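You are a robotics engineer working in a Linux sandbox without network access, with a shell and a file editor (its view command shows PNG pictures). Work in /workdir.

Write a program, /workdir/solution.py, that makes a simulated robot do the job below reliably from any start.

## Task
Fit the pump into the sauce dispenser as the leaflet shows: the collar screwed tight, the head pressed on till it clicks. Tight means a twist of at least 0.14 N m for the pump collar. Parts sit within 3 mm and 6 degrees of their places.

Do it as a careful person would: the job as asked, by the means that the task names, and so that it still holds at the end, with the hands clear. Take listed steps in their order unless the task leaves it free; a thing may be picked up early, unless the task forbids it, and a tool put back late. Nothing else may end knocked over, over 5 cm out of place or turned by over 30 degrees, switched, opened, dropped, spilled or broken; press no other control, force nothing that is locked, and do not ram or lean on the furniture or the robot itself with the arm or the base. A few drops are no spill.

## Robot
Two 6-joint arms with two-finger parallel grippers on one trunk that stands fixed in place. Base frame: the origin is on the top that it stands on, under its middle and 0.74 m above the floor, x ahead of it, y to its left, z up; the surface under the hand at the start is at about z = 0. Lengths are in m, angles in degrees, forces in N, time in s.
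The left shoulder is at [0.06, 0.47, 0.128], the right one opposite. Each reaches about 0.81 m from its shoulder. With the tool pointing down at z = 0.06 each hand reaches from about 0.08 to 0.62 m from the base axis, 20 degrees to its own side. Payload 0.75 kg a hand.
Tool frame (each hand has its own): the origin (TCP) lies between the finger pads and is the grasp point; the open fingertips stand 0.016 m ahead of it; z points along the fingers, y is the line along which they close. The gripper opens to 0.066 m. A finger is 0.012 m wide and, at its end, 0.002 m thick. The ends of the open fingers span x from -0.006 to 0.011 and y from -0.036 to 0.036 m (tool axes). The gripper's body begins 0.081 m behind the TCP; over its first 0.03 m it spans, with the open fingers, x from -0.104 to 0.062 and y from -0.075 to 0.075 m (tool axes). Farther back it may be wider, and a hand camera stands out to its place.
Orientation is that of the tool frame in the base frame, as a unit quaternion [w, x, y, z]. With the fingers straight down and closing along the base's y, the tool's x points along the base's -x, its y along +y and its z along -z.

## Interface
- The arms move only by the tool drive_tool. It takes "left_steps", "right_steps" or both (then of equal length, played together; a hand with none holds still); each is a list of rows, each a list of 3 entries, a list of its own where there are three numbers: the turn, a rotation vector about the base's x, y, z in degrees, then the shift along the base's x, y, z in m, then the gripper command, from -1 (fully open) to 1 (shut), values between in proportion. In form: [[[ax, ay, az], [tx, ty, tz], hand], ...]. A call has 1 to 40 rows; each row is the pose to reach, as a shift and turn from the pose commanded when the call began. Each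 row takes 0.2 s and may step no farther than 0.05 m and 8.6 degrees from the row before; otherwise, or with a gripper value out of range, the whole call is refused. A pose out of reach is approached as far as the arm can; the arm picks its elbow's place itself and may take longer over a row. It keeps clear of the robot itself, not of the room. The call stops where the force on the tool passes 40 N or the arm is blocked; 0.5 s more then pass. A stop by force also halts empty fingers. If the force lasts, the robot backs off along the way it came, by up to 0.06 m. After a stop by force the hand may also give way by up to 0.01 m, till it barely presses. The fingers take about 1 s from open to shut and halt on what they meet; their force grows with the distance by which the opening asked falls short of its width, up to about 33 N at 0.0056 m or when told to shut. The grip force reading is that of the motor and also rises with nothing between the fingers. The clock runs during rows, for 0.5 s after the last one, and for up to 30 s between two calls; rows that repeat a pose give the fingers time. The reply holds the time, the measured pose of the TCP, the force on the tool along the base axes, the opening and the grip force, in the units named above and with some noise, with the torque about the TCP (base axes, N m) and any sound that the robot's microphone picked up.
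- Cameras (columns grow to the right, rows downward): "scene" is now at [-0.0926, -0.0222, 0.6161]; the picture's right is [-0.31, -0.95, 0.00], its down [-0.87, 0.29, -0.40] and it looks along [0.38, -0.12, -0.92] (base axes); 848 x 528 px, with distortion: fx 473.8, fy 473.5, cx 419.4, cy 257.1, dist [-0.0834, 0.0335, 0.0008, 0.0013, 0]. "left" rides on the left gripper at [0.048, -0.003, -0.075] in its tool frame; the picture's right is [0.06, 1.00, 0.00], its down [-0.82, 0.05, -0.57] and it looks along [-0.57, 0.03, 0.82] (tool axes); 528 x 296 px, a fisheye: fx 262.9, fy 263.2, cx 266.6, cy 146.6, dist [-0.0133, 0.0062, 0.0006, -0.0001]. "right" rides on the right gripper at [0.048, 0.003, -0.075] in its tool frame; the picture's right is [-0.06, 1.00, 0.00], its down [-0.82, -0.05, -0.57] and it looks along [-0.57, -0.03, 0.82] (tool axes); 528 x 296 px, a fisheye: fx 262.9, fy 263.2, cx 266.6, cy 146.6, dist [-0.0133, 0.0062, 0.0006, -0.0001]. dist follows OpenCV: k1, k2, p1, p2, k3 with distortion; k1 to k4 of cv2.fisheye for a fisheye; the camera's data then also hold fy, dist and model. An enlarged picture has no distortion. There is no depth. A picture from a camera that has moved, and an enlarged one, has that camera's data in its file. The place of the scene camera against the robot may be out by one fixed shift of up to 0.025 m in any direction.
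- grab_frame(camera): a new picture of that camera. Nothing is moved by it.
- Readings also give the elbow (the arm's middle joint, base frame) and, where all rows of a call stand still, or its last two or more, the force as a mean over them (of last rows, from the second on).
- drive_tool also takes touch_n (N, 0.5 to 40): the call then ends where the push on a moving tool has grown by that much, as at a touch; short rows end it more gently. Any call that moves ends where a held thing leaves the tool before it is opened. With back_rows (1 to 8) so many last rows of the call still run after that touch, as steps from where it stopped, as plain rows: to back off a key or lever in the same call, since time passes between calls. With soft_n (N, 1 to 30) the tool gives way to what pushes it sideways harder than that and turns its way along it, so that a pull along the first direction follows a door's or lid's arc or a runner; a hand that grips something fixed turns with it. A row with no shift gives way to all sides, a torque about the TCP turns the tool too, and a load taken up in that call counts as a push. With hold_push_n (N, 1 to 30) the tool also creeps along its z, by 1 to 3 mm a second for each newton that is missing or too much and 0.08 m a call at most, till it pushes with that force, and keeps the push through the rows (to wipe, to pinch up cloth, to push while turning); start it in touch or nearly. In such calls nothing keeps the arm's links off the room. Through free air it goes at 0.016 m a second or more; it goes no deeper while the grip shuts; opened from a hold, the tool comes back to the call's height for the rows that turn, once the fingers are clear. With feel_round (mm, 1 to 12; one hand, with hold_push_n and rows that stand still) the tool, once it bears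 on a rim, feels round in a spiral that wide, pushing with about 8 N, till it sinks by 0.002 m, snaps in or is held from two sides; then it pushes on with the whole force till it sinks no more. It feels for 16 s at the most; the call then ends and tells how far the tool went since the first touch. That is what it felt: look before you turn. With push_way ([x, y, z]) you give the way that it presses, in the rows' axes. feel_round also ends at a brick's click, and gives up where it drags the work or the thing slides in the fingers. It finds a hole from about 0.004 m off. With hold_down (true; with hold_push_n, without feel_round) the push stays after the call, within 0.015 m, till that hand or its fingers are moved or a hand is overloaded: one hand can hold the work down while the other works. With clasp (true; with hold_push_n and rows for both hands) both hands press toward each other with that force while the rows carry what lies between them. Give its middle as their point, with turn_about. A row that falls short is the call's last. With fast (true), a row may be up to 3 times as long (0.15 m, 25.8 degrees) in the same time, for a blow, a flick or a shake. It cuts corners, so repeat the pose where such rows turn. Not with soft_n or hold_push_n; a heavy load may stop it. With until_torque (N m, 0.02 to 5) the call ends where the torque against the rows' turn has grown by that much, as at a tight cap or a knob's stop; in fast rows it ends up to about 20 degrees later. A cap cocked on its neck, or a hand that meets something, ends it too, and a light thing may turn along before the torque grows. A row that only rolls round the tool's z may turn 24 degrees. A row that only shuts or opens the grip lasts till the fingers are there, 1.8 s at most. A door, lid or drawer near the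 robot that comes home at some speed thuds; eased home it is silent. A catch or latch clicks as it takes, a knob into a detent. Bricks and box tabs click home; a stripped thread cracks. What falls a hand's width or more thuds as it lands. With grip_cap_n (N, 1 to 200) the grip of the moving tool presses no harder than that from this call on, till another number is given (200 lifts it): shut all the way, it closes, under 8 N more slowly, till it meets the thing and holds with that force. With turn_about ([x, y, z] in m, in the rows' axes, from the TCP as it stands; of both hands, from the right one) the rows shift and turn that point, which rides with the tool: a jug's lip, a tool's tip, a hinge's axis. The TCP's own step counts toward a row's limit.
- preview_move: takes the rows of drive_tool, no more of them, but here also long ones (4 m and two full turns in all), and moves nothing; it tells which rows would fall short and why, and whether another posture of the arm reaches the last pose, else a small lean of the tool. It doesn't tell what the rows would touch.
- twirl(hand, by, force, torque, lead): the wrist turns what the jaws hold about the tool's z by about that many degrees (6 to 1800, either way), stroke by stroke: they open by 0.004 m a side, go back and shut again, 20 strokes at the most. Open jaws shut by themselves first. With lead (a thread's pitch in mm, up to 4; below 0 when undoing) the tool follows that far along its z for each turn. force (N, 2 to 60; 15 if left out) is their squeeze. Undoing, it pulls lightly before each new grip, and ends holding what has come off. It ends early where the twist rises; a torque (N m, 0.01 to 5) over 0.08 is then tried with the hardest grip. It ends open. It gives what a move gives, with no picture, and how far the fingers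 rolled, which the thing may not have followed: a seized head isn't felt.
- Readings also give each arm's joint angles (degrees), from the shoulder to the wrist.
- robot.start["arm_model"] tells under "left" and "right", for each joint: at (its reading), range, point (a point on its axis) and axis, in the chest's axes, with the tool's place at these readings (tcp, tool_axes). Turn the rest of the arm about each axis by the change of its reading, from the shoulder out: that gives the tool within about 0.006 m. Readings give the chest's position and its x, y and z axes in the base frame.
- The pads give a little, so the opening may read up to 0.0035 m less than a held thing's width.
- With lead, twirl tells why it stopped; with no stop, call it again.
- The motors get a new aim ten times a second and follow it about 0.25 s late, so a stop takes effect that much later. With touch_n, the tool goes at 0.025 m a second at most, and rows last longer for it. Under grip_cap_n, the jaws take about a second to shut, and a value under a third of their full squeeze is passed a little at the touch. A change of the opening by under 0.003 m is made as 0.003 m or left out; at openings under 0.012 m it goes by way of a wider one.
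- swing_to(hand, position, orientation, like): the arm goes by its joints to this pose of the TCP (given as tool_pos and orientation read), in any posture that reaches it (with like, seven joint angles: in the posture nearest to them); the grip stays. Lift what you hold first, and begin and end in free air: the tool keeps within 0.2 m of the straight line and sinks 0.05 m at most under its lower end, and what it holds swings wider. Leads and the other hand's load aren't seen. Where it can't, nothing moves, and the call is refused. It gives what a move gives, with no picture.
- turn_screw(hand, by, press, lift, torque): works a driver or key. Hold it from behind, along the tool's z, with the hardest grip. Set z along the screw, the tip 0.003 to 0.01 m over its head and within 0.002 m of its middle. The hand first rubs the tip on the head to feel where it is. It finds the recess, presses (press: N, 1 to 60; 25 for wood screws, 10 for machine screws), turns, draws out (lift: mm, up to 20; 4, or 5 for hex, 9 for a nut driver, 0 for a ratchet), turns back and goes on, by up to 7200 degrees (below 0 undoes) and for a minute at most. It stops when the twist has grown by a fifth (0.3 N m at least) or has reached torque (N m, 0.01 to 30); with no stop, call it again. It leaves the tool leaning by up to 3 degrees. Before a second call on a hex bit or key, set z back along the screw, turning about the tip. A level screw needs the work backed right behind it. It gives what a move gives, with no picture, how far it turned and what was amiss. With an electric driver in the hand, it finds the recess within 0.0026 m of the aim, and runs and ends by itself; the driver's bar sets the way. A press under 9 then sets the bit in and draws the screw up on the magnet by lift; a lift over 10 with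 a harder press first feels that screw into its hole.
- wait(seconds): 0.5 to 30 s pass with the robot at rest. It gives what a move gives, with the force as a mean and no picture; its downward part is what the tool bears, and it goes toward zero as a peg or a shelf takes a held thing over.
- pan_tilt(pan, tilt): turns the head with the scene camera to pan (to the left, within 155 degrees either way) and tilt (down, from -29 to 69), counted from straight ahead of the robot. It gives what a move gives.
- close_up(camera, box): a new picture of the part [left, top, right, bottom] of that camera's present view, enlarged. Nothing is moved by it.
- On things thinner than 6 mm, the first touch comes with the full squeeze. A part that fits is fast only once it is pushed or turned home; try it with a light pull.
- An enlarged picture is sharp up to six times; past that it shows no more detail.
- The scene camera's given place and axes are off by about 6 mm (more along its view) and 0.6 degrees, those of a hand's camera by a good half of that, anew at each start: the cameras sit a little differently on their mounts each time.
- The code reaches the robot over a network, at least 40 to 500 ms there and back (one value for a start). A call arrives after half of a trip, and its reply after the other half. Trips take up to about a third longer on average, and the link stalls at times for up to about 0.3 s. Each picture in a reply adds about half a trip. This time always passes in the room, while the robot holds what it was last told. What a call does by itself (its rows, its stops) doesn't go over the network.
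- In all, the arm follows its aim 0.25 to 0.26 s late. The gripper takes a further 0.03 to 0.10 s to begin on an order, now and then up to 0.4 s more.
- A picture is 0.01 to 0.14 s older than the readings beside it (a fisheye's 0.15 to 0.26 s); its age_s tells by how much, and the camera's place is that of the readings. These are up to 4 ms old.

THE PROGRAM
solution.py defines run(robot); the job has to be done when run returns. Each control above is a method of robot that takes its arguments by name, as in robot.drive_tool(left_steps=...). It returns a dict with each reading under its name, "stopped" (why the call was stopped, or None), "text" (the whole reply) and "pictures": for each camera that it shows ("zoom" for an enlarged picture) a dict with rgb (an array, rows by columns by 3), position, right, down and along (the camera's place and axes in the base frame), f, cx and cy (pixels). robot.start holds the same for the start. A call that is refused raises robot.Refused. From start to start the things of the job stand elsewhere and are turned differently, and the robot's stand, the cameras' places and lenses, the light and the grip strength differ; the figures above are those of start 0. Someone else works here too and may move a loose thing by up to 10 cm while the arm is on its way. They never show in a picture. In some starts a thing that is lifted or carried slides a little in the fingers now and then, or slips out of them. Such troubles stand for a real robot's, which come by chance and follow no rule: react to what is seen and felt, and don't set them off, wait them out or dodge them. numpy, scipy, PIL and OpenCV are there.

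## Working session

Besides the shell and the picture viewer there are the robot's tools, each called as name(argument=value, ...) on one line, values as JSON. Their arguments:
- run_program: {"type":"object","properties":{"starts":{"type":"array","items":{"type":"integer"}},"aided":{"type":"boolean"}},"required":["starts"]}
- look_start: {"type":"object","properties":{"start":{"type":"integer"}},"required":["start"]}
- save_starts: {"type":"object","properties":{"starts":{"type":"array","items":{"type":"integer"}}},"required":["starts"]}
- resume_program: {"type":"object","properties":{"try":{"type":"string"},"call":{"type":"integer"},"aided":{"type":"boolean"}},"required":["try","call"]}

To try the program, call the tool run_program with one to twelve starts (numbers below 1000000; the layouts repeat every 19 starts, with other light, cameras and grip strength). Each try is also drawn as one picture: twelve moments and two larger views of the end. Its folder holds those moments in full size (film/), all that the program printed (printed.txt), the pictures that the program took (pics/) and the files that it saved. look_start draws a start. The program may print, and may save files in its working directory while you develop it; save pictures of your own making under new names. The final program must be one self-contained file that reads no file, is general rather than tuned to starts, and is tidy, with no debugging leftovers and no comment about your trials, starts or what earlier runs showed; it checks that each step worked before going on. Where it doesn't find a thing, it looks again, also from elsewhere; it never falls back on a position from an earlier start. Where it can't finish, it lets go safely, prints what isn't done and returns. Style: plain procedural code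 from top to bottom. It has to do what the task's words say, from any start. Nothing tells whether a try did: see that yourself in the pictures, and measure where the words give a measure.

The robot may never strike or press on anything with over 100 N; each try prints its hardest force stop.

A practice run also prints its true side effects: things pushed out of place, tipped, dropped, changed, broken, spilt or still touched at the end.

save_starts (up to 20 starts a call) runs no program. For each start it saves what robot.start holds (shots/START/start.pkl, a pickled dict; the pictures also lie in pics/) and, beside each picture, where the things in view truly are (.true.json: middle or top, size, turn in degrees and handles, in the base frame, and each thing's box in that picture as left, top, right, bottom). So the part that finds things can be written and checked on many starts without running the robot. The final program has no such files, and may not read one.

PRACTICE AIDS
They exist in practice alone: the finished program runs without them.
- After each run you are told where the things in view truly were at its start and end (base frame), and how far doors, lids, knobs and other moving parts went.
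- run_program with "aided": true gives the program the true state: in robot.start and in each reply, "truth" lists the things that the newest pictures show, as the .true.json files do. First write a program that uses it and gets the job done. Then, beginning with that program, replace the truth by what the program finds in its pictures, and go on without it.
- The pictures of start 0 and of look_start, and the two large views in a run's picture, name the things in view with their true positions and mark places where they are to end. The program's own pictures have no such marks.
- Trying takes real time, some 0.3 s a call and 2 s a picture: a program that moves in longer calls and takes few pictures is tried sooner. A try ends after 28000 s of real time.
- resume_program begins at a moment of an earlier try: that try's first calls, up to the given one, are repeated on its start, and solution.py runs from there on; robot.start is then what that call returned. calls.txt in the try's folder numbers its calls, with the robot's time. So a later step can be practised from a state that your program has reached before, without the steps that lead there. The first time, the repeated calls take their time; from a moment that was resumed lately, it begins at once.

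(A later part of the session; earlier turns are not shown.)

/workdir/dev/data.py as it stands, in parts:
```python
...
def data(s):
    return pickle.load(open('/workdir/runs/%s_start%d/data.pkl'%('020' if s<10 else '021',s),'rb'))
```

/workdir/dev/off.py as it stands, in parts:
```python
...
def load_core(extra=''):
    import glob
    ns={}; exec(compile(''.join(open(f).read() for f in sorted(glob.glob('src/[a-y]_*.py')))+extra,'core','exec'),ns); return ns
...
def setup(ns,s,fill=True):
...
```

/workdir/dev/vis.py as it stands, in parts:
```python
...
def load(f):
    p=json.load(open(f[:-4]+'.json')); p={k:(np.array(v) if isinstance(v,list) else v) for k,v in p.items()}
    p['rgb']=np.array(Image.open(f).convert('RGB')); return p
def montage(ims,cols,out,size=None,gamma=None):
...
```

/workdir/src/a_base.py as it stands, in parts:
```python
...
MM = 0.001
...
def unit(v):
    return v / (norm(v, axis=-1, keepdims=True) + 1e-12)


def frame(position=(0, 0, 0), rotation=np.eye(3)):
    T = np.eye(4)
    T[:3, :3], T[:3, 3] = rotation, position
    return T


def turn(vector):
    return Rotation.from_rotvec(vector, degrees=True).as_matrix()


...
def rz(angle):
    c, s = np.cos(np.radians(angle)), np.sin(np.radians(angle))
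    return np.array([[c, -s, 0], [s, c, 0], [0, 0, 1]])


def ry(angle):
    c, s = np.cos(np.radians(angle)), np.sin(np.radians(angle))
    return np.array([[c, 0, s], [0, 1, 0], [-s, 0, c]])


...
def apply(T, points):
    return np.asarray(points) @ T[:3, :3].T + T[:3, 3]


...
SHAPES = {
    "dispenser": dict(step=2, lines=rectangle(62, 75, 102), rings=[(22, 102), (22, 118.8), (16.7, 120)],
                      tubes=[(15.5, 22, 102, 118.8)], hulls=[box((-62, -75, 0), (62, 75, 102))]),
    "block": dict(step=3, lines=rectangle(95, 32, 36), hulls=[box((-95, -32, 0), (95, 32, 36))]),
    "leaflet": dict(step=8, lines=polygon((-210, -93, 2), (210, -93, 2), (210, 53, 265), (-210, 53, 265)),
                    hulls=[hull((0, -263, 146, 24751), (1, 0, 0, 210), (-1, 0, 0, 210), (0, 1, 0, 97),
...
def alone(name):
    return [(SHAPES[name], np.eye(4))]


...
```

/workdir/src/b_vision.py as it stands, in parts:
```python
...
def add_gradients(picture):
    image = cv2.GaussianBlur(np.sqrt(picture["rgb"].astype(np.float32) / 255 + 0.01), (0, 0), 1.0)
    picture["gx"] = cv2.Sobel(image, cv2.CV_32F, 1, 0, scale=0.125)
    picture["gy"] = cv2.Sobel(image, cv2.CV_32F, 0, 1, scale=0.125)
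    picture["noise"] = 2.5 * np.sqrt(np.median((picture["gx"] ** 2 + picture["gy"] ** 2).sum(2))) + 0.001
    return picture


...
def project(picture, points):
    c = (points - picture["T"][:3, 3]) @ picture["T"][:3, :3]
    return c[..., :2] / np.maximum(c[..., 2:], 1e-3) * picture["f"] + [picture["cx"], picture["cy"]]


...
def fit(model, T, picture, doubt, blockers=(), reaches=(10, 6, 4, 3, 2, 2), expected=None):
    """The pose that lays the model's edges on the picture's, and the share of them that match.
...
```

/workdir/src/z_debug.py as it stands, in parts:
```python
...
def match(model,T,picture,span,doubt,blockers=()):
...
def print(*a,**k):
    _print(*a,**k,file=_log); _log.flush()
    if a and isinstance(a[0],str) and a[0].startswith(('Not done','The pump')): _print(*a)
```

View /workdir/pics/m0.png

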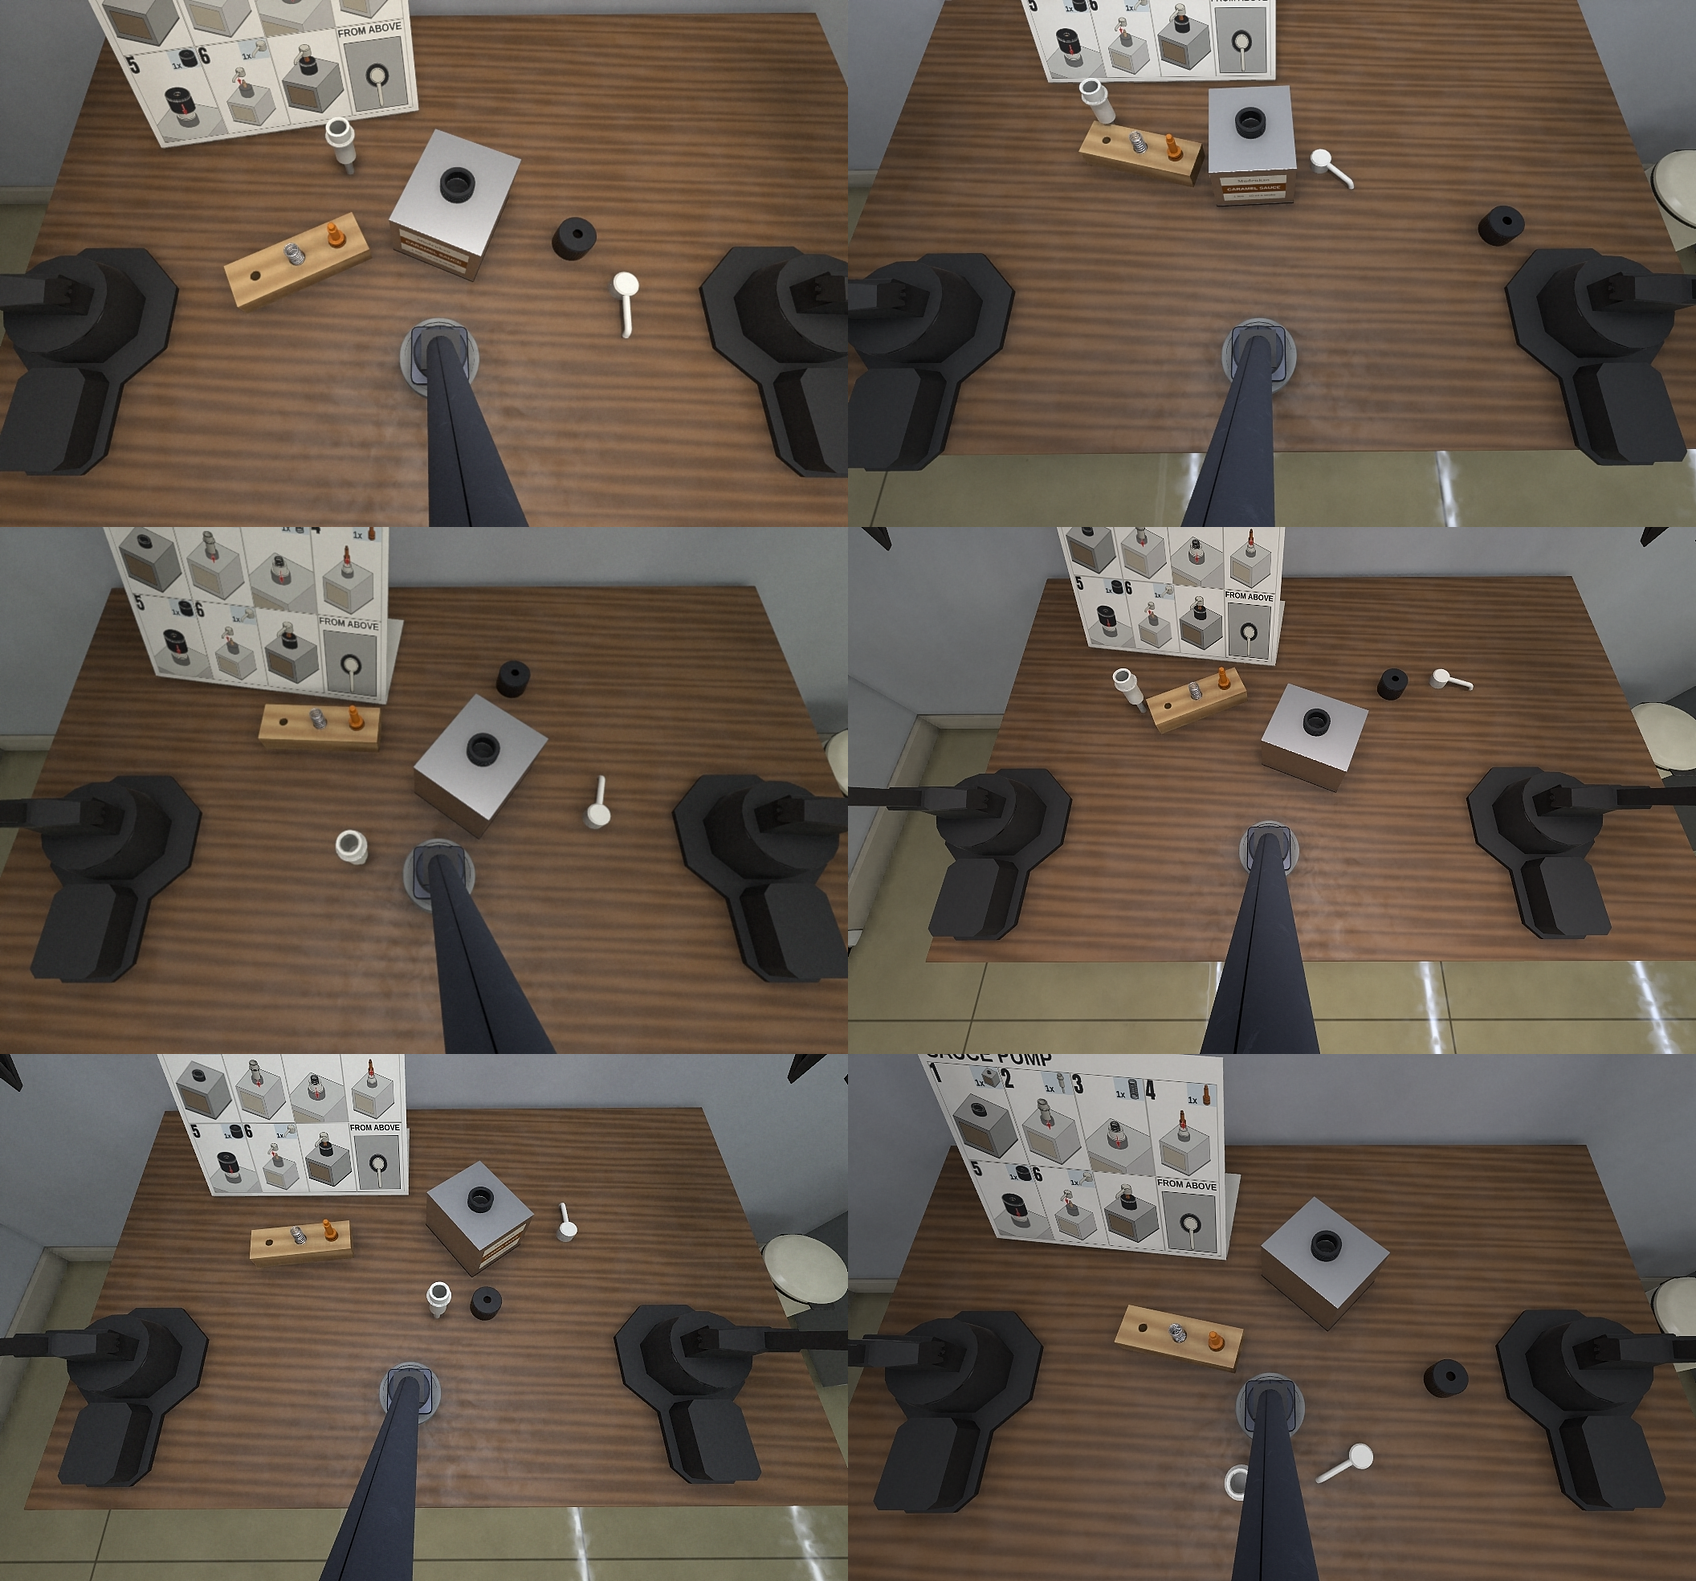

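View /workdir/pics/m1.png

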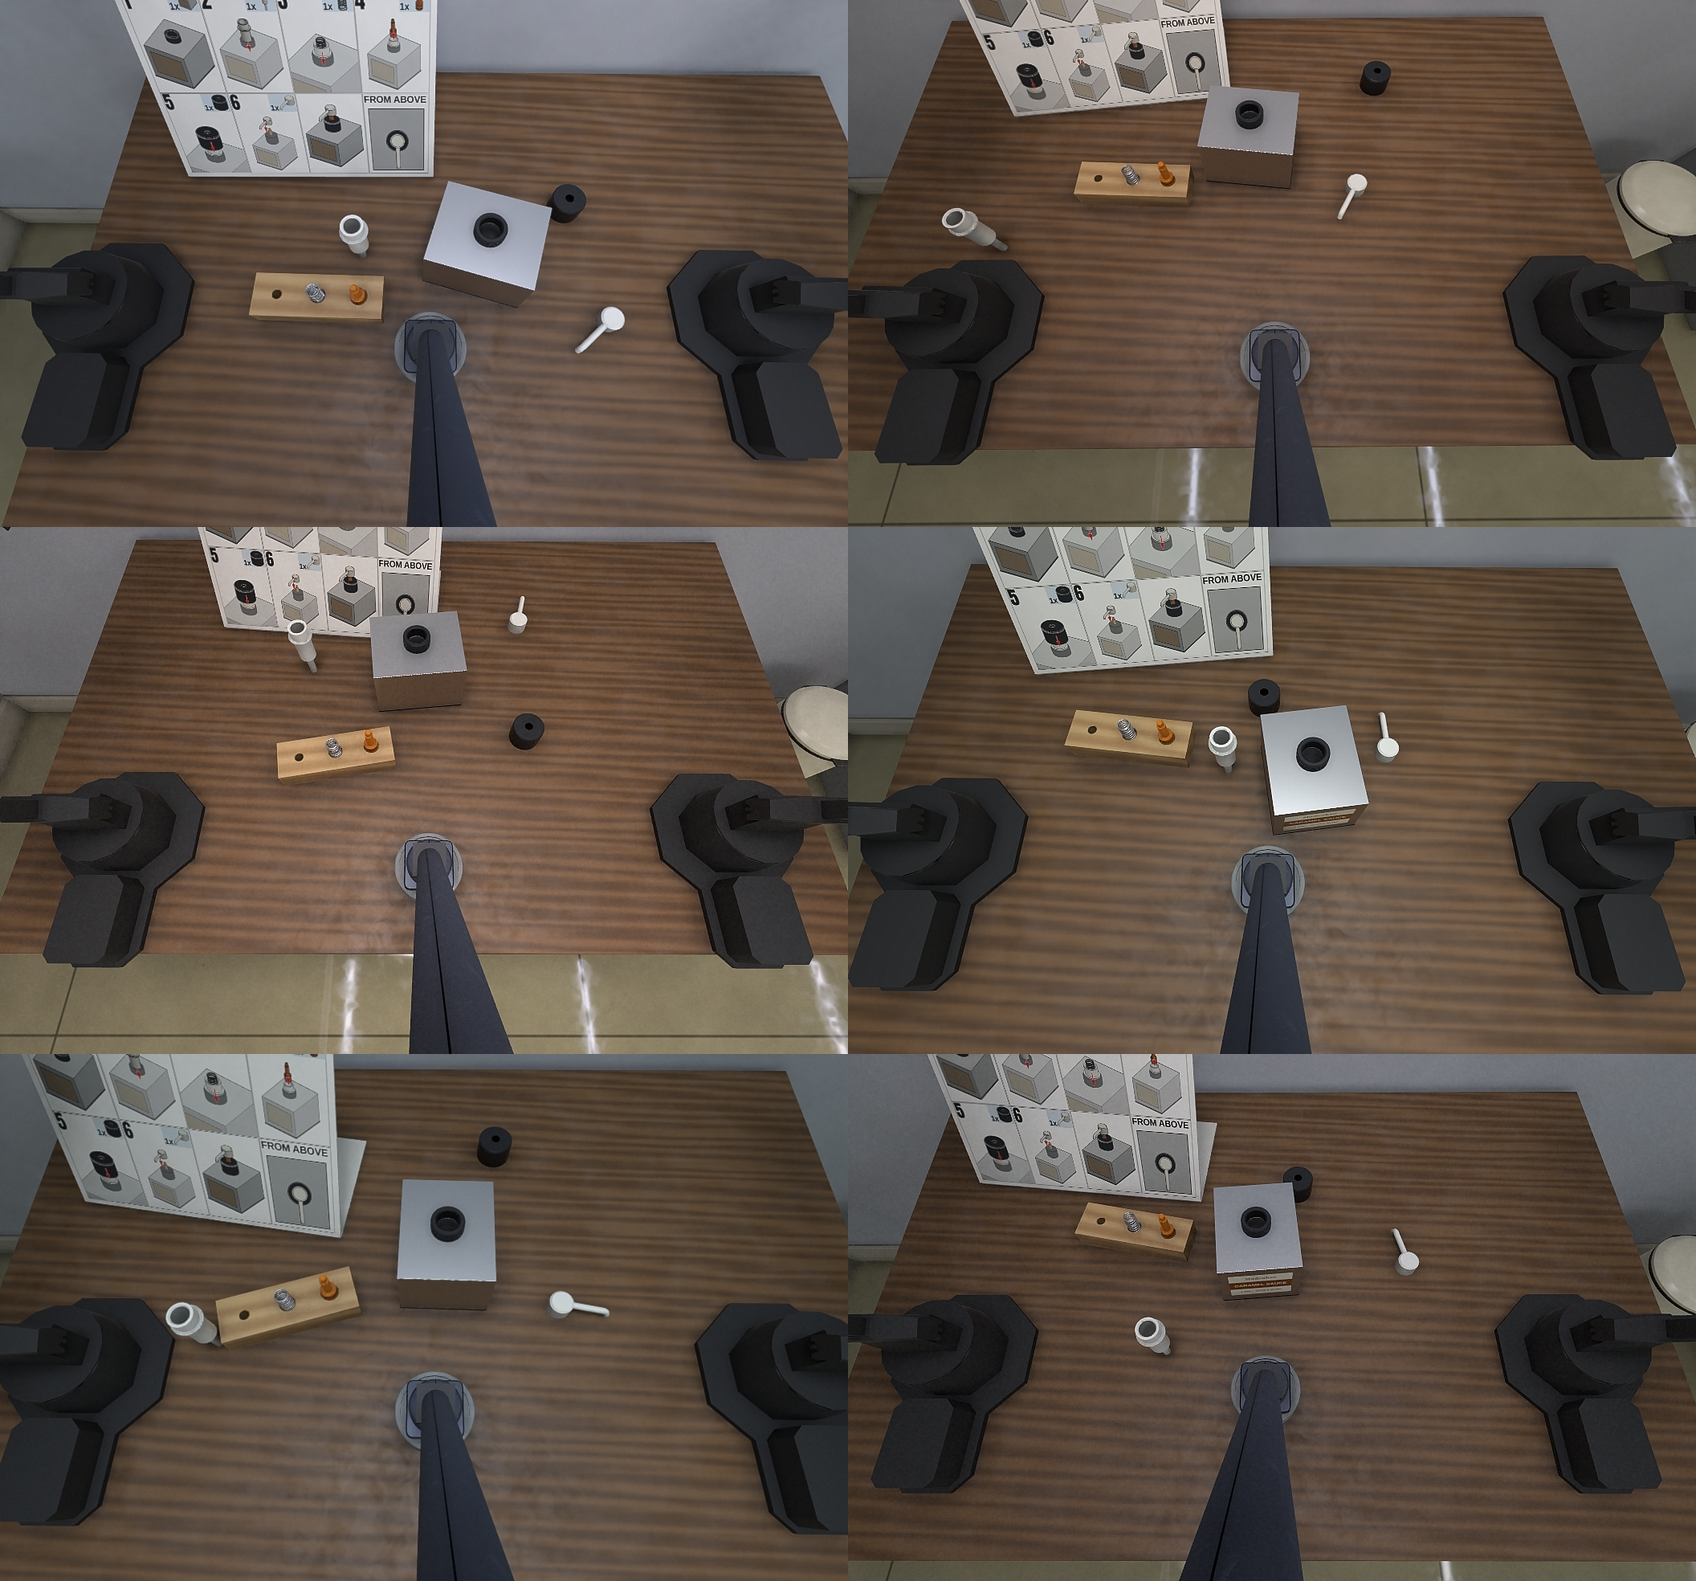

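View /workdir/pics/m2.png

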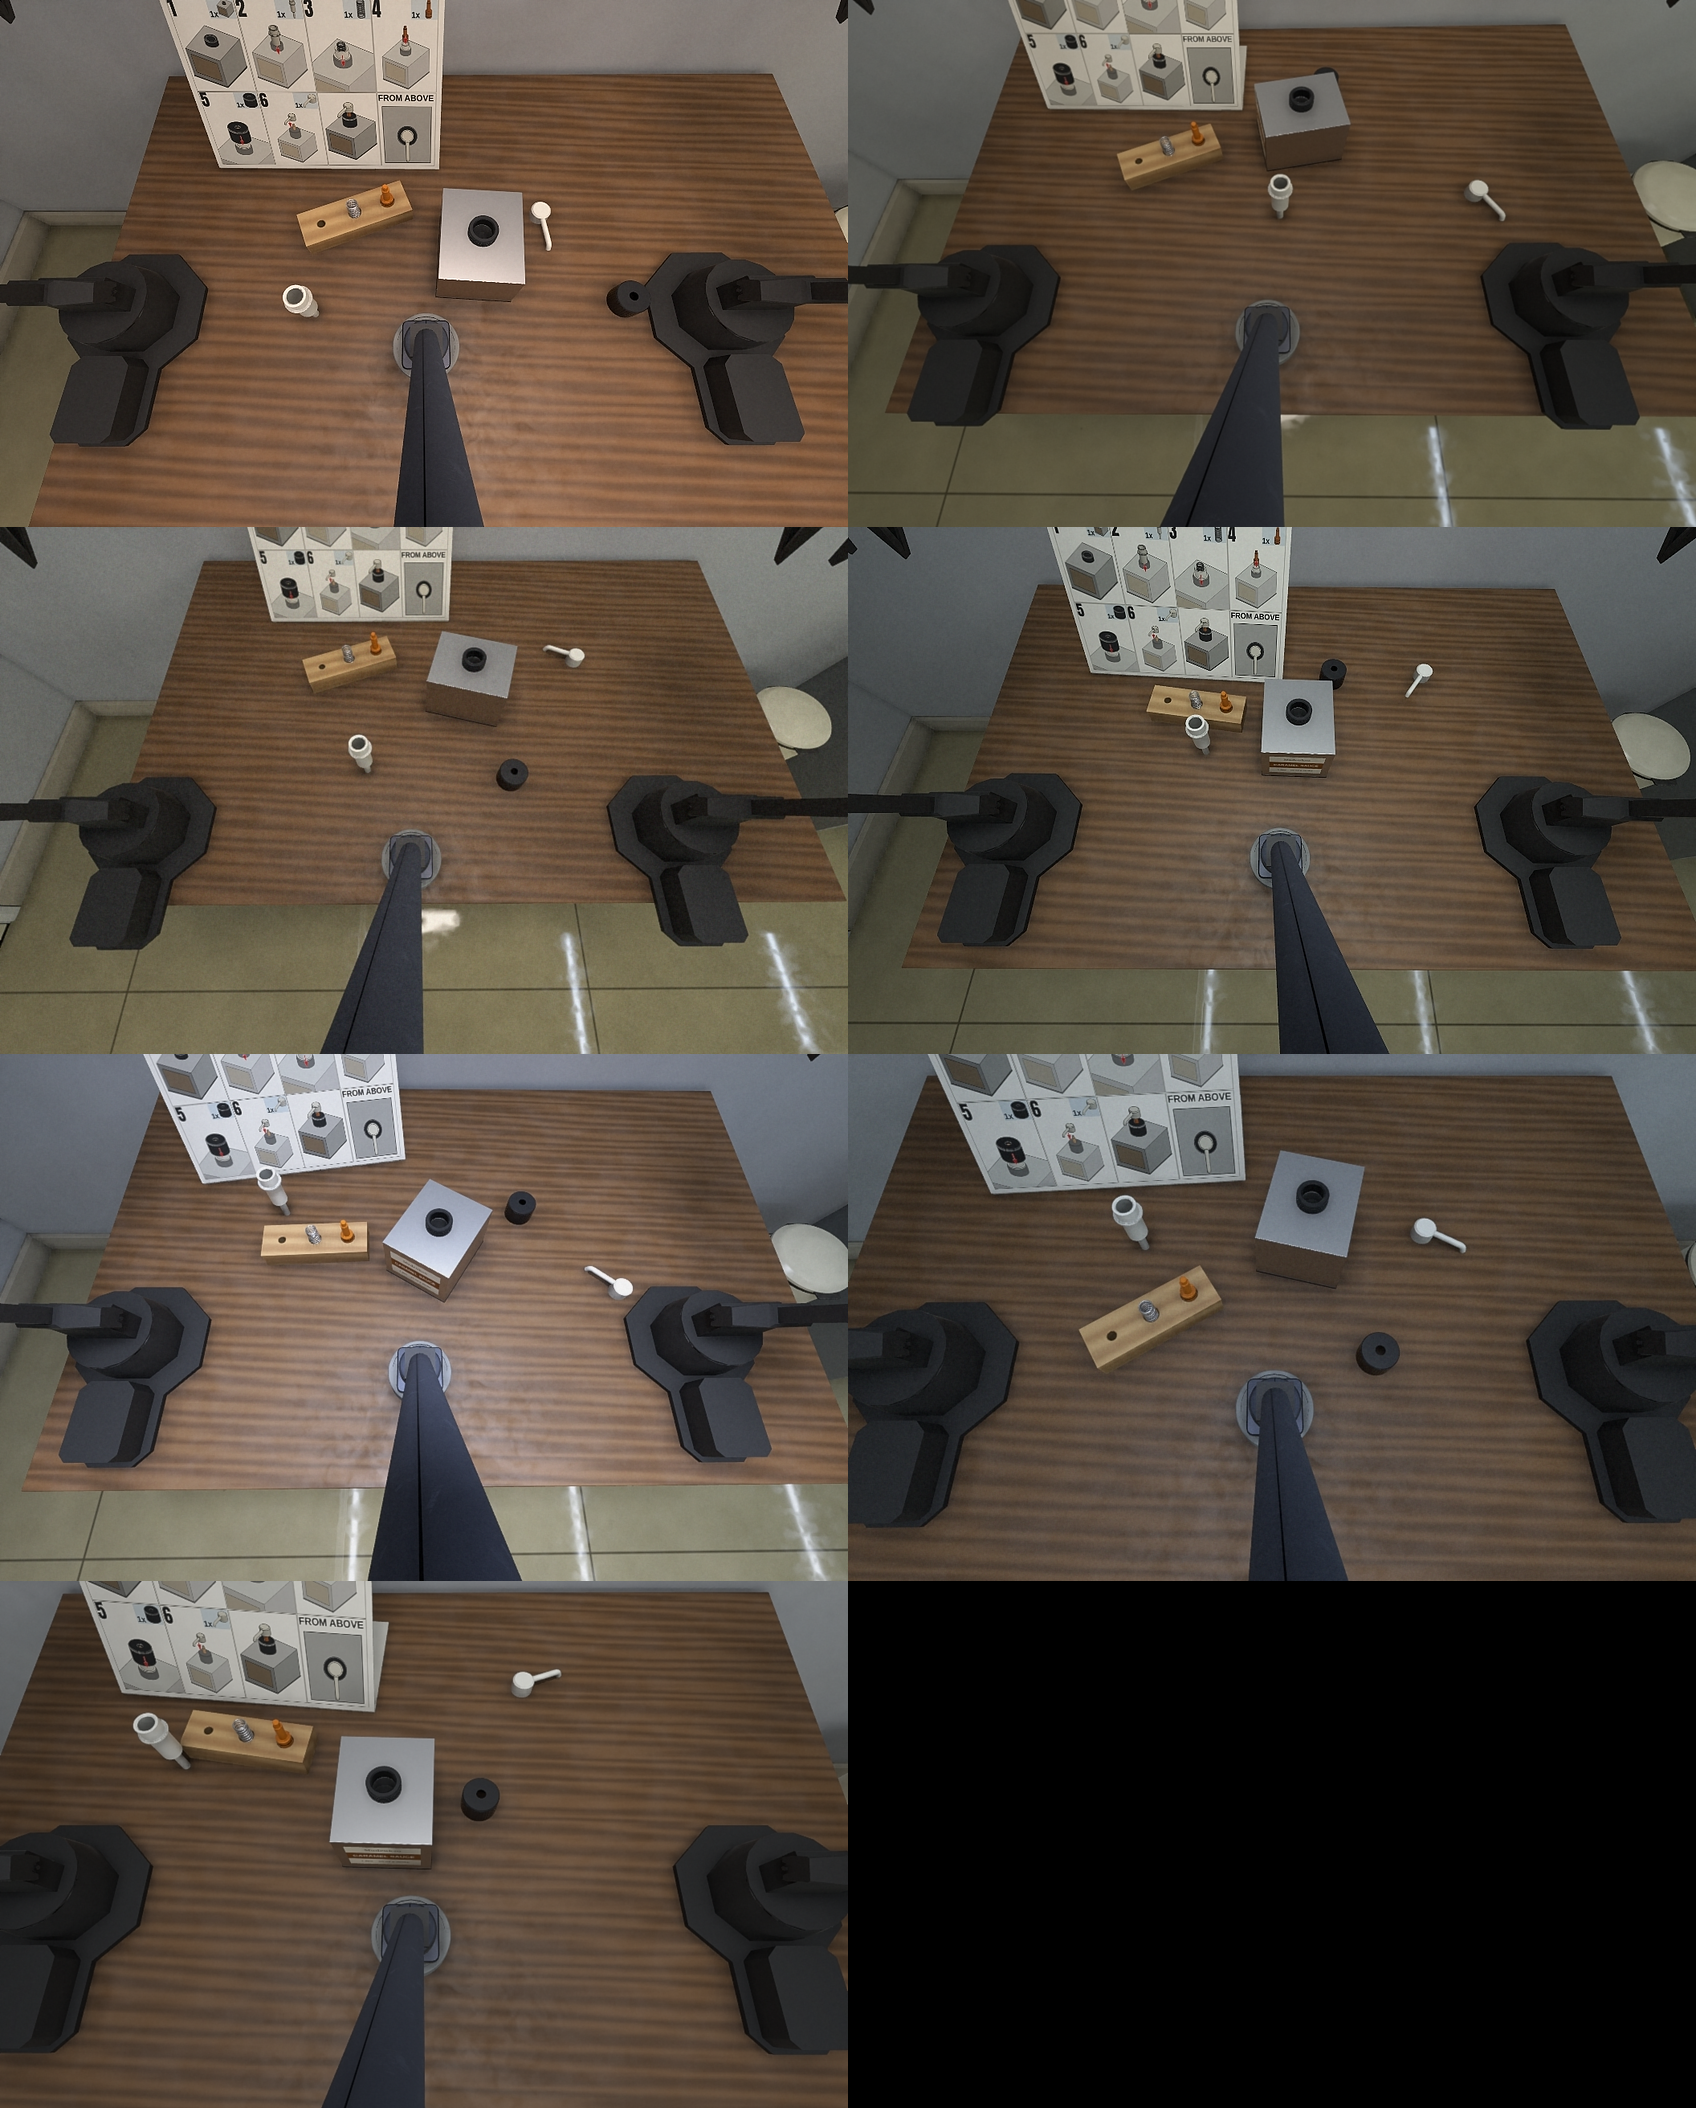

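```bash
cd /workdir; cat > dev/s1.py <<'EOF'
from dev.off import *
from dev.data import *
from scipy.optimize import least_squares
ns=load_core(); globals().update(ns); np.set_printoptions(precision=1,suppress=True,linewidth=200)
def tp(truth,name):
    for t in truth:
        if name in t['name']:
            T=frame([*t['centre'][:2],t['foot_top_z'][0]],rz(t['yaw']))
            return T@frame([0,0.0275,0]) if name=='head' else T
out={}
for s in range(19):
    d=data(s); tr=d['kept'][0]['truth']; A=[];B=[];qs=[]
    for k in d['kept'][1:]:
        if k['tag'] not in SHAPES: continue
        p=add_gradients(dict(k['pic'])); T=tp(tr,k['tag'])
        if T is None: continue
        U,q=match(alone(k['tag']),T,p,0.04,(30,30,30,1,1,1))
        qs.append((k['tag'][:4],round(q,2),((U[:3,3]-T[:3,3])*1e3).round().tolist()))
        if q>0.4: A.append(T[:3,3]);B.append(U[:3,3])
    c=d['kept'][0]['pic']['T'][:3,3]; A=np.array(A);B=np.array(B)
    def res(x):
        P=(B-c)@turn(x[3:]).T+c+x[:3]*1e-3-A; r=unit(B-c)
        along=(P*r).sum(1,keepdims=True)
        return np.r_[((P-along*r)*1e3).ravel(),along.ravel()*1e3/5,x[3:]/0.6]
    x=least_squares(res,np.zeros(6),loss='soft_l1').x
    out[s]=frame(c+x[:3]*1e-3,turn(x[3:]))@frame(-c)
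    print(s,x,np.abs(res(x)[:-3]).max().round(1),qs,flush=True)
pickle.dump(out,open('dev/scene_err.pkl','wb'))
EOF
python3 -m dev.s1
```

```text
0 [ 4.6 18.6 -7.8  0.4 -0.1  0.2] 0.9 [('disp', 0.87, [-5.0, -23.0, 6.0]), ('barr', 0.75, [-5.0, -24.0, 5.0]), ('coll', 0.76, [-8.0, -22.0, 13.0]), ('head', 0.79, [-7.0, -23.0, 9.0])]
1 [ 15.5 -16.1 -16.7   0.2  -0.   -0.2] 0.9 [('disp', 0.84, [-15.0, 16.0, 15.0]), ('bloc', 0.92, [-16.0, 16.0, 15.0]), ('barr', 0.64, [-16.0, 17.0, 15.0]), ('coll', 0.63, [-16.0, 18.0, 21.0]), ('head', 0.79, [-15.0, 15.0, 16.0])]
2 [  5.   23.1 -13.1   0.1  -0.4   0.1] 0.4 [('disp', 0.86, [-8.0, -25.0, 11.0]), ('bloc', 0.96, [-8.0, -25.0, 10.0]), ('barr', 0.71, [-8.0, -25.0, 11.0]), ('coll', 0.62, [-10.0, -25.0, 12.0]), ('head', 0.83, [-9.0, -25.0, 14.0])]
3 [-8.8 -3.5 -7.6  0.2  0.2 -0.1] 0.8 [('disp', 0.89, [11.0, 1.0, 7.0]), ('barr', 0.75, [11.0, 2.0, 6.0]), ('coll', 0.66, [9.0, 3.0, 12.0]), ('head', 0.8, [13.0, -0.0, 8.0])]
4 [ 12.9 -21.3  -3.    0.2   0.2  -0.2] 0.4 [('disp', 0.88, [-11.0, 20.0, 4.0]), ('bloc', 0.96, [-12.0, 20.0, 3.0]), ('barr', 0.74, [-11.0, 19.0, 3.0]), ('coll', 0.54, [-11.0, 20.0, 4.0]), ('head', 0.83, [-9.0, 19.0, 5.0])]
5 [ 21.1  -0.6 -10.6   0.2  -0.   -0. ] 1.0 [('disp', 0.88, [-21.0, -2.0, 9.0]), ('barr', 0.45, [-21.0, -1.0, 10.0]), ('coll', 0.76, [-22.0, 1.0, 16.0]), ('head', 0.86, [-22.0, -1.0, 11.0])]
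6 [ 14.3  11.5 -21.3  -0.    0.4   0.6] 2.5 [('disp', 0.9, [-11.0, -14.0, 22.0]), ('barr', 0.73, [-9.0, -14.0, 22.0]), ('coll', 0.7, [-18.0, -11.0, 34.0]), ('head', 0.87, [-13.0, -13.0, 21.0])]
7 [ 24.3   5.7 -11.9   0.2   0.   -0.4] 0.5 [('disp', 0.82, [-23.0, -5.0, 11.0]), ('bloc', 0.96, [-26.0, -5.0, 11.0]), ('barr', 0.74, [-27.0, -5.0, 10.0]), ('coll', 0.64, [-24.0, -3.0, 15.0]), ('head', 0.84, [-22.0, -5.0, 12.0])]
8 [-2.1  8.5 -3.6  0.  -0.   0.2] 0.5 [('disp', 0.79, [2.0, -10.0, 2.0]), ('barr', 0.71, [3.0, -10.0, 2.0]), ('coll', 0.71, [-0.0, -9.0, 5.0]), ('head', 0.78, [2.0, -11.0, 2.0])]
9 [12.8 -2.5 -6.5 -0.1 -0.2  0.3] 2.2 [('disp', 0.91, [-14.0, 2.0, 4.0]), ('bloc', 0.99, [-13.0, 2.0, 6.0]), ('barr', 0.76, [-13.0, 3.0, 5.0]), ('coll', 0.71, [-21.0, 1.0, 14.0]), ('head', 0.87, [-15.0, 1.0, 4.0])]
10 [  9.9  15.4 -12.8   0.1   0.1   0.5] 2.0 [('disp', 0.86, [-8.0, -19.0, 13.0]), ('barr', 0.71, [-6.0, -17.0, 12.0]), ('coll', 0.7, [-16.0, -19.0, 22.0]), ('head', 0.9, [-10.0, -18.0, 14.0])]
11 [-14.1  -7.4   1.2   0.2  -0.2  -0.1] 2.7 [('disp', 0.86, [12.0, 6.0, -3.0]), ('bloc', 0.97, [12.0, 7.0, -4.0]), ('barr', 0.72, [12.0, 6.0, -4.0]), ('coll', 0.58, [3.0, 7.0, 7.0]), ('head', 0.83, [13.0, 5.0, -2.0])]
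12 [ 9.8  2.5  3.2  0.4 -0.1 -0.1] 0.8 [('disp', 0.89, [-10.0, -6.0, -5.0]), ('barr', 0.75, [-11.0, -6.0, -6.0]), ('coll', 0.74, [-11.0, -5.0, 2.0]), ('head', 0.81, [-10.0, -7.0, -4.0])]
13 [ -6.  -12.7  -7.3   1.   -0.3   0.1] 0.5 [('disp', 0.81, [4.0, 2.0, 5.0]), ('bloc', 0.93, [3.0, 2.0, 1.0]), ('barr', 0.72, [4.0, 2.0, 7.0]), ('coll', 0.24, [-3.0, 3.0, 11.0]), ('head', 0.74, [2.0, 2.0, 13.0])]
14 [  3.2 -15.6  -4.5  -0.2  -0.1  -0.3] 1.1 [('disp', 0.8, [-3.0, 19.0, 3.0]), ('barr', 0.69, [-4.0, 19.0, 4.0]), ('coll', 0.71, [-6.0, 20.0, 9.0]), ('head', 0.68, [-1.0, 20.0, 2.0])]
15 [ 3.4 16.2 -9.1 -0.1 -0.2  0.3] 2.0 [('disp', 0.86, [-5.0, -17.0, 7.0]), ('barr', 0.76, [-5.0, -16.0, 8.0]), ('coll', 0.69, [-13.0, -15.0, 14.0]), ('head', 0.81, [-5.0, -19.0, 3.0])]
16 [-23.5   2.9  -4.2  -0.6   0.3  -0.3] 1.0 [('disp', 0.87, [27.0, 5.0, 5.0]), ('bloc', 0.95, [24.0, 5.0, 8.0]), ('barr', 0.7, [25.0, 6.0, 9.0]), ('coll', 0.67, [25.0, 8.0, 8.0]), ('head', 0.67, [29.0, 4.0, 0.0])]
17 [ 7.6  7.1 -9.5 -0.1  0.1 -0.2] 0.4 [('disp', 0.83, [-5.0, -5.0, 9.0]), ('barr', 0.73, [-8.0, -4.0, 11.0]), ('coll', 0.53, [-6.0, -5.0, 9.0]), ('head', 0.75, [-4.0, -5.0, 8.0])]
18 [  1.5 -14.3  -3.9   0.2   0.    0.1] 1.1 [('disp', 0.87, [-1.0, 12.0, 2.0]), ('bloc', 0.95, [-1.0, 12.0, 3.0]), ('barr', 0.73, [0.0, 13.0, 2.0]), ('coll', 0.79, [-4.0, 13.0, 9.0]), ('head', 0.82, [-1.0, 12.0, 4.0])]
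```

```bash
cd /workdir; cat > dev/s2.py <<'EOF'
from dev.off import *
from dev.data import *
from dev.vis import montage
import cv2
ns=load_core(); globals().update(ns); np.set_printoptions(precision=1,suppress=True,linewidth=200)
E=pickle.load(open('dev/scene_err.pkl','rb')); ims=[]
for s in (1,4,9,12,16,18):
    p=dict(data(s)['kept'][0]['pic']); p['T']=E[s]@p['T']
    g=np.stack(np.meshgrid(np.linspace(0.08,-0.08,480),np.linspace(0.08,-0.08,480),indexing='ij'),-1); g=np.dstack([g,0*g[...,:1]+0.003])
    im=cv2.remap(p['rgb'],project(p,g).astype(np.float32),None,cv2.INTER_CUBIC); im=(255*(im/255.)**0.6).astype(np.uint8)
    cv2.circle(im,(240,240),3,(255,0,0)); 
    for a in range(0,360,15): cv2.circle(im,(int(240+156*np.cos(np.radians(a))),int(240+156*np.sin(np.radians(a)))),1,(0,255,0))
    ims.append(im)
montage(ims,3,'pics/m.png')
EOF
python3 -m dev.s2
```

```text
(no output)
```

View /workdir/pics/m.png

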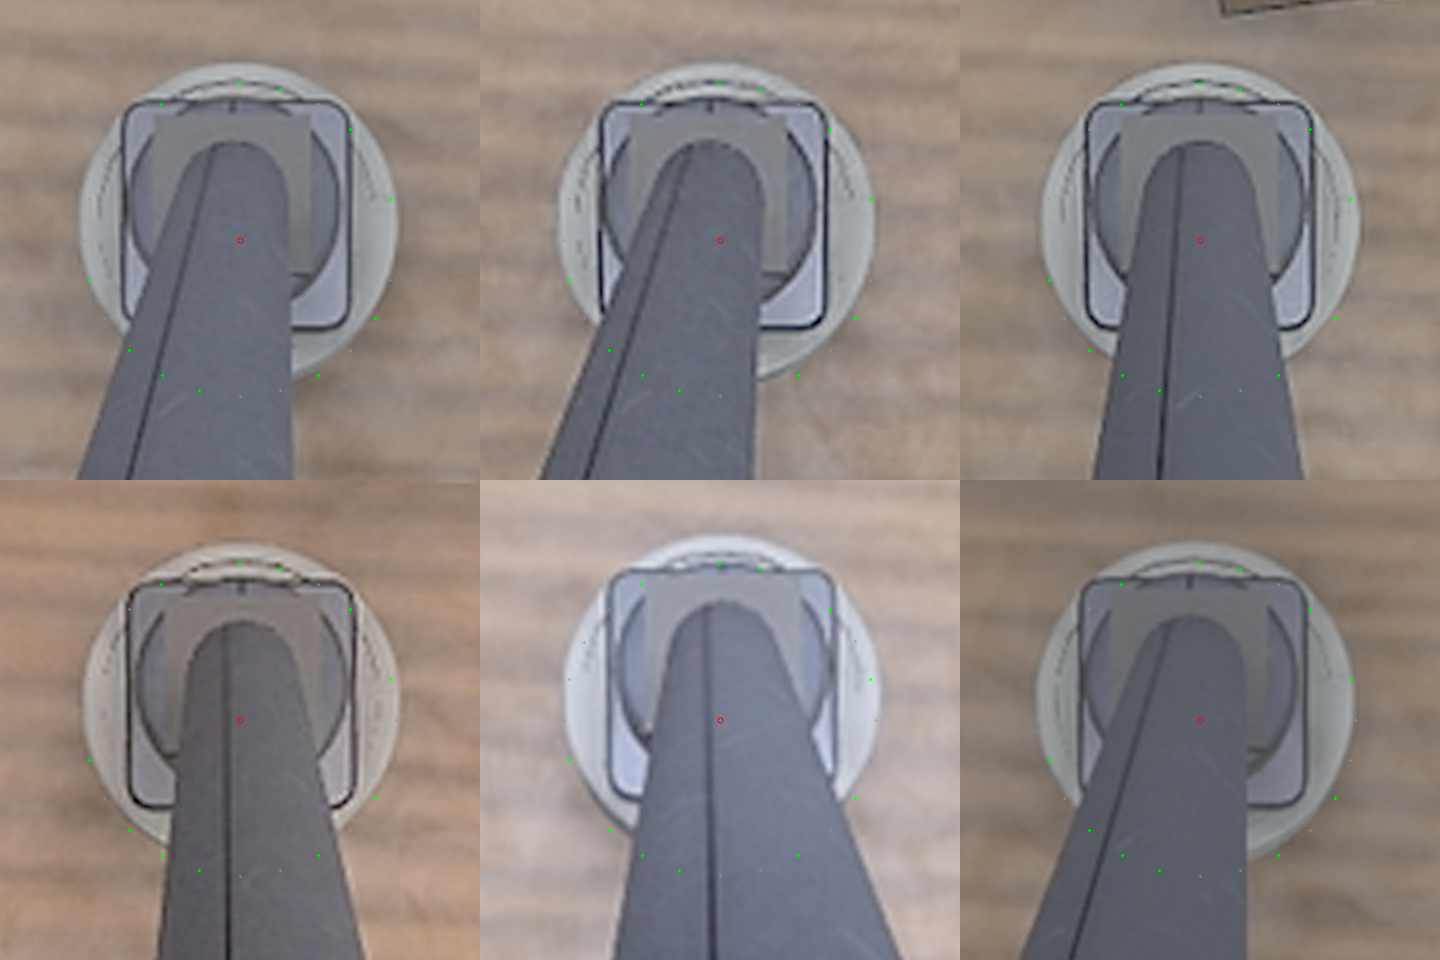

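```bash
cd /workdir; cat > dev/s3.py <<'EOF'
from dev.off import *
from dev.data import *
ns=load_core(); globals().update(ns); np.set_printoptions(precision=1,suppress=True,linewidth=200)
E=pickle.load(open('dev/scene_err.pkl','rb')); R=[]
import cv2
for s in range(19):
    p=dict(data(s)['kept'][0]['pic']); p['T']=E[s]@p['T']; add_gradients(p)
    model=[(dict(step=2,rings=[(50,40)]),np.eye(4))]
    mast=[(dict(tubes=[(0,30,0,500)]),frame(rotation=ry(-8)))]
    U,q=fit(model,np.eye(4),p,(20,20,40,.01,.01,.01),mast,(4,3,2,2))
    R.append(U[:3,3]*1e3); print(s,U[:3,3]*1e3,round(q,2))
print(np.mean(R,0),np.std(R,0))
EOF
python3 -m dev.s3
```

```text
0 [0. 0. 0.] 0.0
1 [0. 0. 0.] 0.0
2 [0. 0. 0.] 0.0
3 [0. 0. 0.] 0.0
4 [0. 0. 0.] 0.0
5 [0. 0. 0.] 0.0
6 [0. 0. 0.] 0.0
7 [0. 0. 0.] 0.0
8 [0. 0. 0.] 0.0
9 [0. 0. 0.] 0.0
10 [0. 0. 0.] 0.0
11 [0. 0. 0.] 0.0
12 [0. 0. 0.] 0.0
13 [0. 0. 0.] 0.0
14 [0. 0. 0.] 0.0
15 [0. 0. 0.] 0.0
16 [ 0.1 -1.5 -0.4] 0.17
17 [0. 0. 0.] 0.0
18 [0. 0. 0.] 0.0
[ 0.  -0.1 -0. ] [0.  0.3 0.1]
```

```bash
cd /workdir; sed -i 's/mast,(4,3,2,2)/(),(4,3,2,2)/' dev/s3.py; python3 -m dev.s3; cat > dev/s4.py <<'EOF'
from dev.off import *
from dev.data import *
ns=load_core(); globals().update(ns); np.set_printoptions(precision=2,suppress=True,linewidth=200)
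E=pickle.load(open('dev/scene_err.pkl','rb')); R={}
import cv2
spots={'dispenser':[(x,y,102) for x in(-45,45) for y in(-55,0,55)],'block':[(x,y,36) for x in(-85,-30,30,85) for y in(-20,20)],'leaflet':[(x,-93+146*t,2+263*t) for x in (-190,-100,0,100,190) for t in (0.1,0.2,0.3)],
'barrel':[(0,0,50),(0,0,65),(0,0,80)],'collar':[(x,y,30) for x in(-12,12) for y in(-12,12)],'head':[(0,0,20),(6,0,20),(0,-35,14),(0,-50,13)],'plunger':[(0,0,15),(0,0,30),(0,0,40)],'spring':[(0,0,20),(0,0,30),(3,3,25)]}
for s in range(19):
    P=setup(ns,s); d=data(s)
    p=dict(d['kept'][0]['pic']); p['T']=E[s]@p['T']
    L=np.log(cv2.GaussianBlur(p['rgb'].astype(np.float32),(0,0),1)+8)
    def at(pts):
        u=project(p,pts).round().astype(int); u=u[((u>=0)&(u<[848,527])).all(1)]; return L[u[:,1],u[:,0]]
    g=np.array([(x,y,0) for x in np.arange(-0.1,0.5,0.02) for y in np.arange(-0.35,0.35,0.02)])
    tab=np.median(at(g),0)
    f=lambda v:np.column_stack([(v-tab).mean(1),(v-tab)[:,2]-(v-tab)[:,0],(v-tab)[:,1]-((v-tab)[:,0]+(v-tab)[:,2])/2])
    R.setdefault('tab',[]).append([[tab.mean(),tab[2]-tab[0],tab[1]-(tab[0]+tab[2])/2]])
    R.setdefault('table',[]).append(f(at(g)))
    for n in spots:
        if n in P: R.setdefault(n,[]).append(f(at(apply(P[n],np.array(spots[n])*MM))))
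for n,v in R.items():
    v=np.vstack(v); print(n); print(np.percentile(v,[2,10,50,90,98],axis=0).T)
EOF
python3 -m dev.s4
```

```text
0 [ 1.1  0.2 -4.3] 0.61
1 [ 0.5 -0.6 -1.2] 0.63
2 [0.5 0.1 0.7] 0.61
3 [ 0.6  0.1 -2.3] 0.6
4 [ 0.9  0.1 -2. ] 0.61
5 [ 1.1  0.  -2. ] 0.62
6 [-0.1  0.4 -1.5] 0.61
7 [ 0.5 -0.5 -2.3] 0.64
8 [ 1.1 -1.4 -5. ] 0.63
9 [ 0.6 -0.2 -2.4] 0.64
10 [ 1.   0.4 -3.2] 0.63
11 [ 1.1  0.2 -1.7] 0.56
12 [ 0.7 -0.4 -2.6] 0.61
13 [0.5 0.7 2.4] 0.57
14 [0.1 0.4 0.4] 0.56
15 [ 1.5 -0.7 -2.8] 0.62
16 [ 2.  -0.4 -3.9] 0.58
17 [ 0.7 -0.8 -0.9] 0.61
18 [ 0.6  0.6 -2. ] 0.59
[ 0.8 -0.1 -1.9] [0.5 0.5 1.7]
tab
[[ 4.31  4.38  4.48  4.59  4.75]
 [-0.55 -0.52 -0.43 -0.34 -0.32]
 [-0.03 -0.02 -0.    0.01  0.02]]
table
[[-0.46 -0.22 -0.    0.45  0.72]
 [-0.13 -0.09  0.    0.41  0.61]
 [-0.04 -0.01  0.    0.02  0.06]]
dispenser
[[ 0.37  0.43  0.56  0.74  0.82]
 [ 0.45  0.46  0.47  0.48  0.49]
 [-0.01 -0.01 -0.01 -0.    0.01]]
block
[[ 0.31  0.33  0.44  0.53  0.56]
 [-0.14 -0.12 -0.07 -0.03 -0.01]
 [ 0.05  0.05  0.06  0.07  0.08]]
leaflet
[[0.31 0.39 0.66 0.75 0.8 ]
 [0.36 0.38 0.4  0.41 0.42]
 [0.01 0.01 0.01 0.02 0.02]]
barrel
[[0.26 0.36 0.6  0.78 0.9 ]
 [0.31 0.36 0.39 0.42 0.43]
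 [0.   0.01 0.02 0.02 0.03]]
collar
[[-0.74 -0.67 -0.51 -0.33  0.49]
 [ 0.47  0.48  0.5   0.53  0.54]
 [-0.03 -0.02 -0.01 -0.   -0.  ]]
head
[[ 0.6   0.68  0.87  0.94  0.97]
 [ 0.32  0.38  0.41  0.43  0.45]
 [-0.    0.    0.01  0.02  0.02]]
plunger
[[-0.44 -0.36 -0.27 -0.07 -0.02]
 [-1.43 -1.37 -1.23 -1.04 -0.94]
 [ 0.19  0.21  0.28  0.34  0.35]]
spring
[[ 0.19  0.27  0.42  0.62  0.64]
 [ 0.33  0.36  0.4   0.43  0.45]
 [-0.02 -0.01 -0.01 -0.    0.01]]
```

```bash
cd /workdir; cat > dev/s5.py <<'EOF'
from dev.off import *
from dev.data import *
from dev.vis import montage
ns=load_core(); globals().update(ns); np.set_printoptions(precision=1,suppress=True,linewidth=200)
E=pickle.load(open('dev/scene_err.pkl','rb')); R=[]; ims=[]
import cv2
from scipy.optimize import least_squares
# rays along the mast's two limbs
rays=[]
for s in range(19):
    p=dict(data(s)['kept'][0]['pic']); p['T']=E[s]@p['T']
    L=np.log(cv2.GaussianBlur(p['rgb'].astype(np.float32),(0,0),0.7)+8); b=L[...,2]-L[...,0]
    v0=int(project(p,np.array([-0.08,0,0]))[1])
    for v in range(v0,525,15):
        m=(b[v]>np.median(b[v,250:600])*0+-0.05)&(L[v].mean(1)<4.5); m[:280]=0; m[570:]=0
        n,lab,st,_=cv2.connectedComponentsWithStats(m[None].astype(np.uint8)); i=1+st[1:,4].argmax()
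        for u in (st[i,0]-.5,st[i,0]+st[i,2]-.5):
            rays.append((p['T'][:3,3],unit(p['T'][:3,:3]@[(u-p['cx'])/p['f'],(v-p['cy'])/p['f'],1])))
C=np.array([r[0] for r in rays]);D=np.array([r[1] for r in rays])
def res(x):
    a=ry(x[1])[:,2]; n=unit(np.cross(D,a)); return np.abs(((C-[x[0]*1e-3,0,0])*n).sum(1))*1e3-x[2]
r=least_squares(res,[0,-11,16],loss='cauchy'); print(r.x,np.percentile(np.abs(r.fun),[50,80,95]))
EOF
python3 -m dev.s5; python3 - <<'EOF'
from dev.data import *
from dev.vis import montage
ims=[]
for s in (0,3,5,9,13,16):
    for k in data(s)['kept']:
        if k['tag']=='hand': ims.append(k['pic']['rgb'])
montage(ims,4,'pics/m.png',size=(450,450))
EOF
```

```text
[ 15.8 -16.4  15.1] [1.3 2.1 2.8]
```

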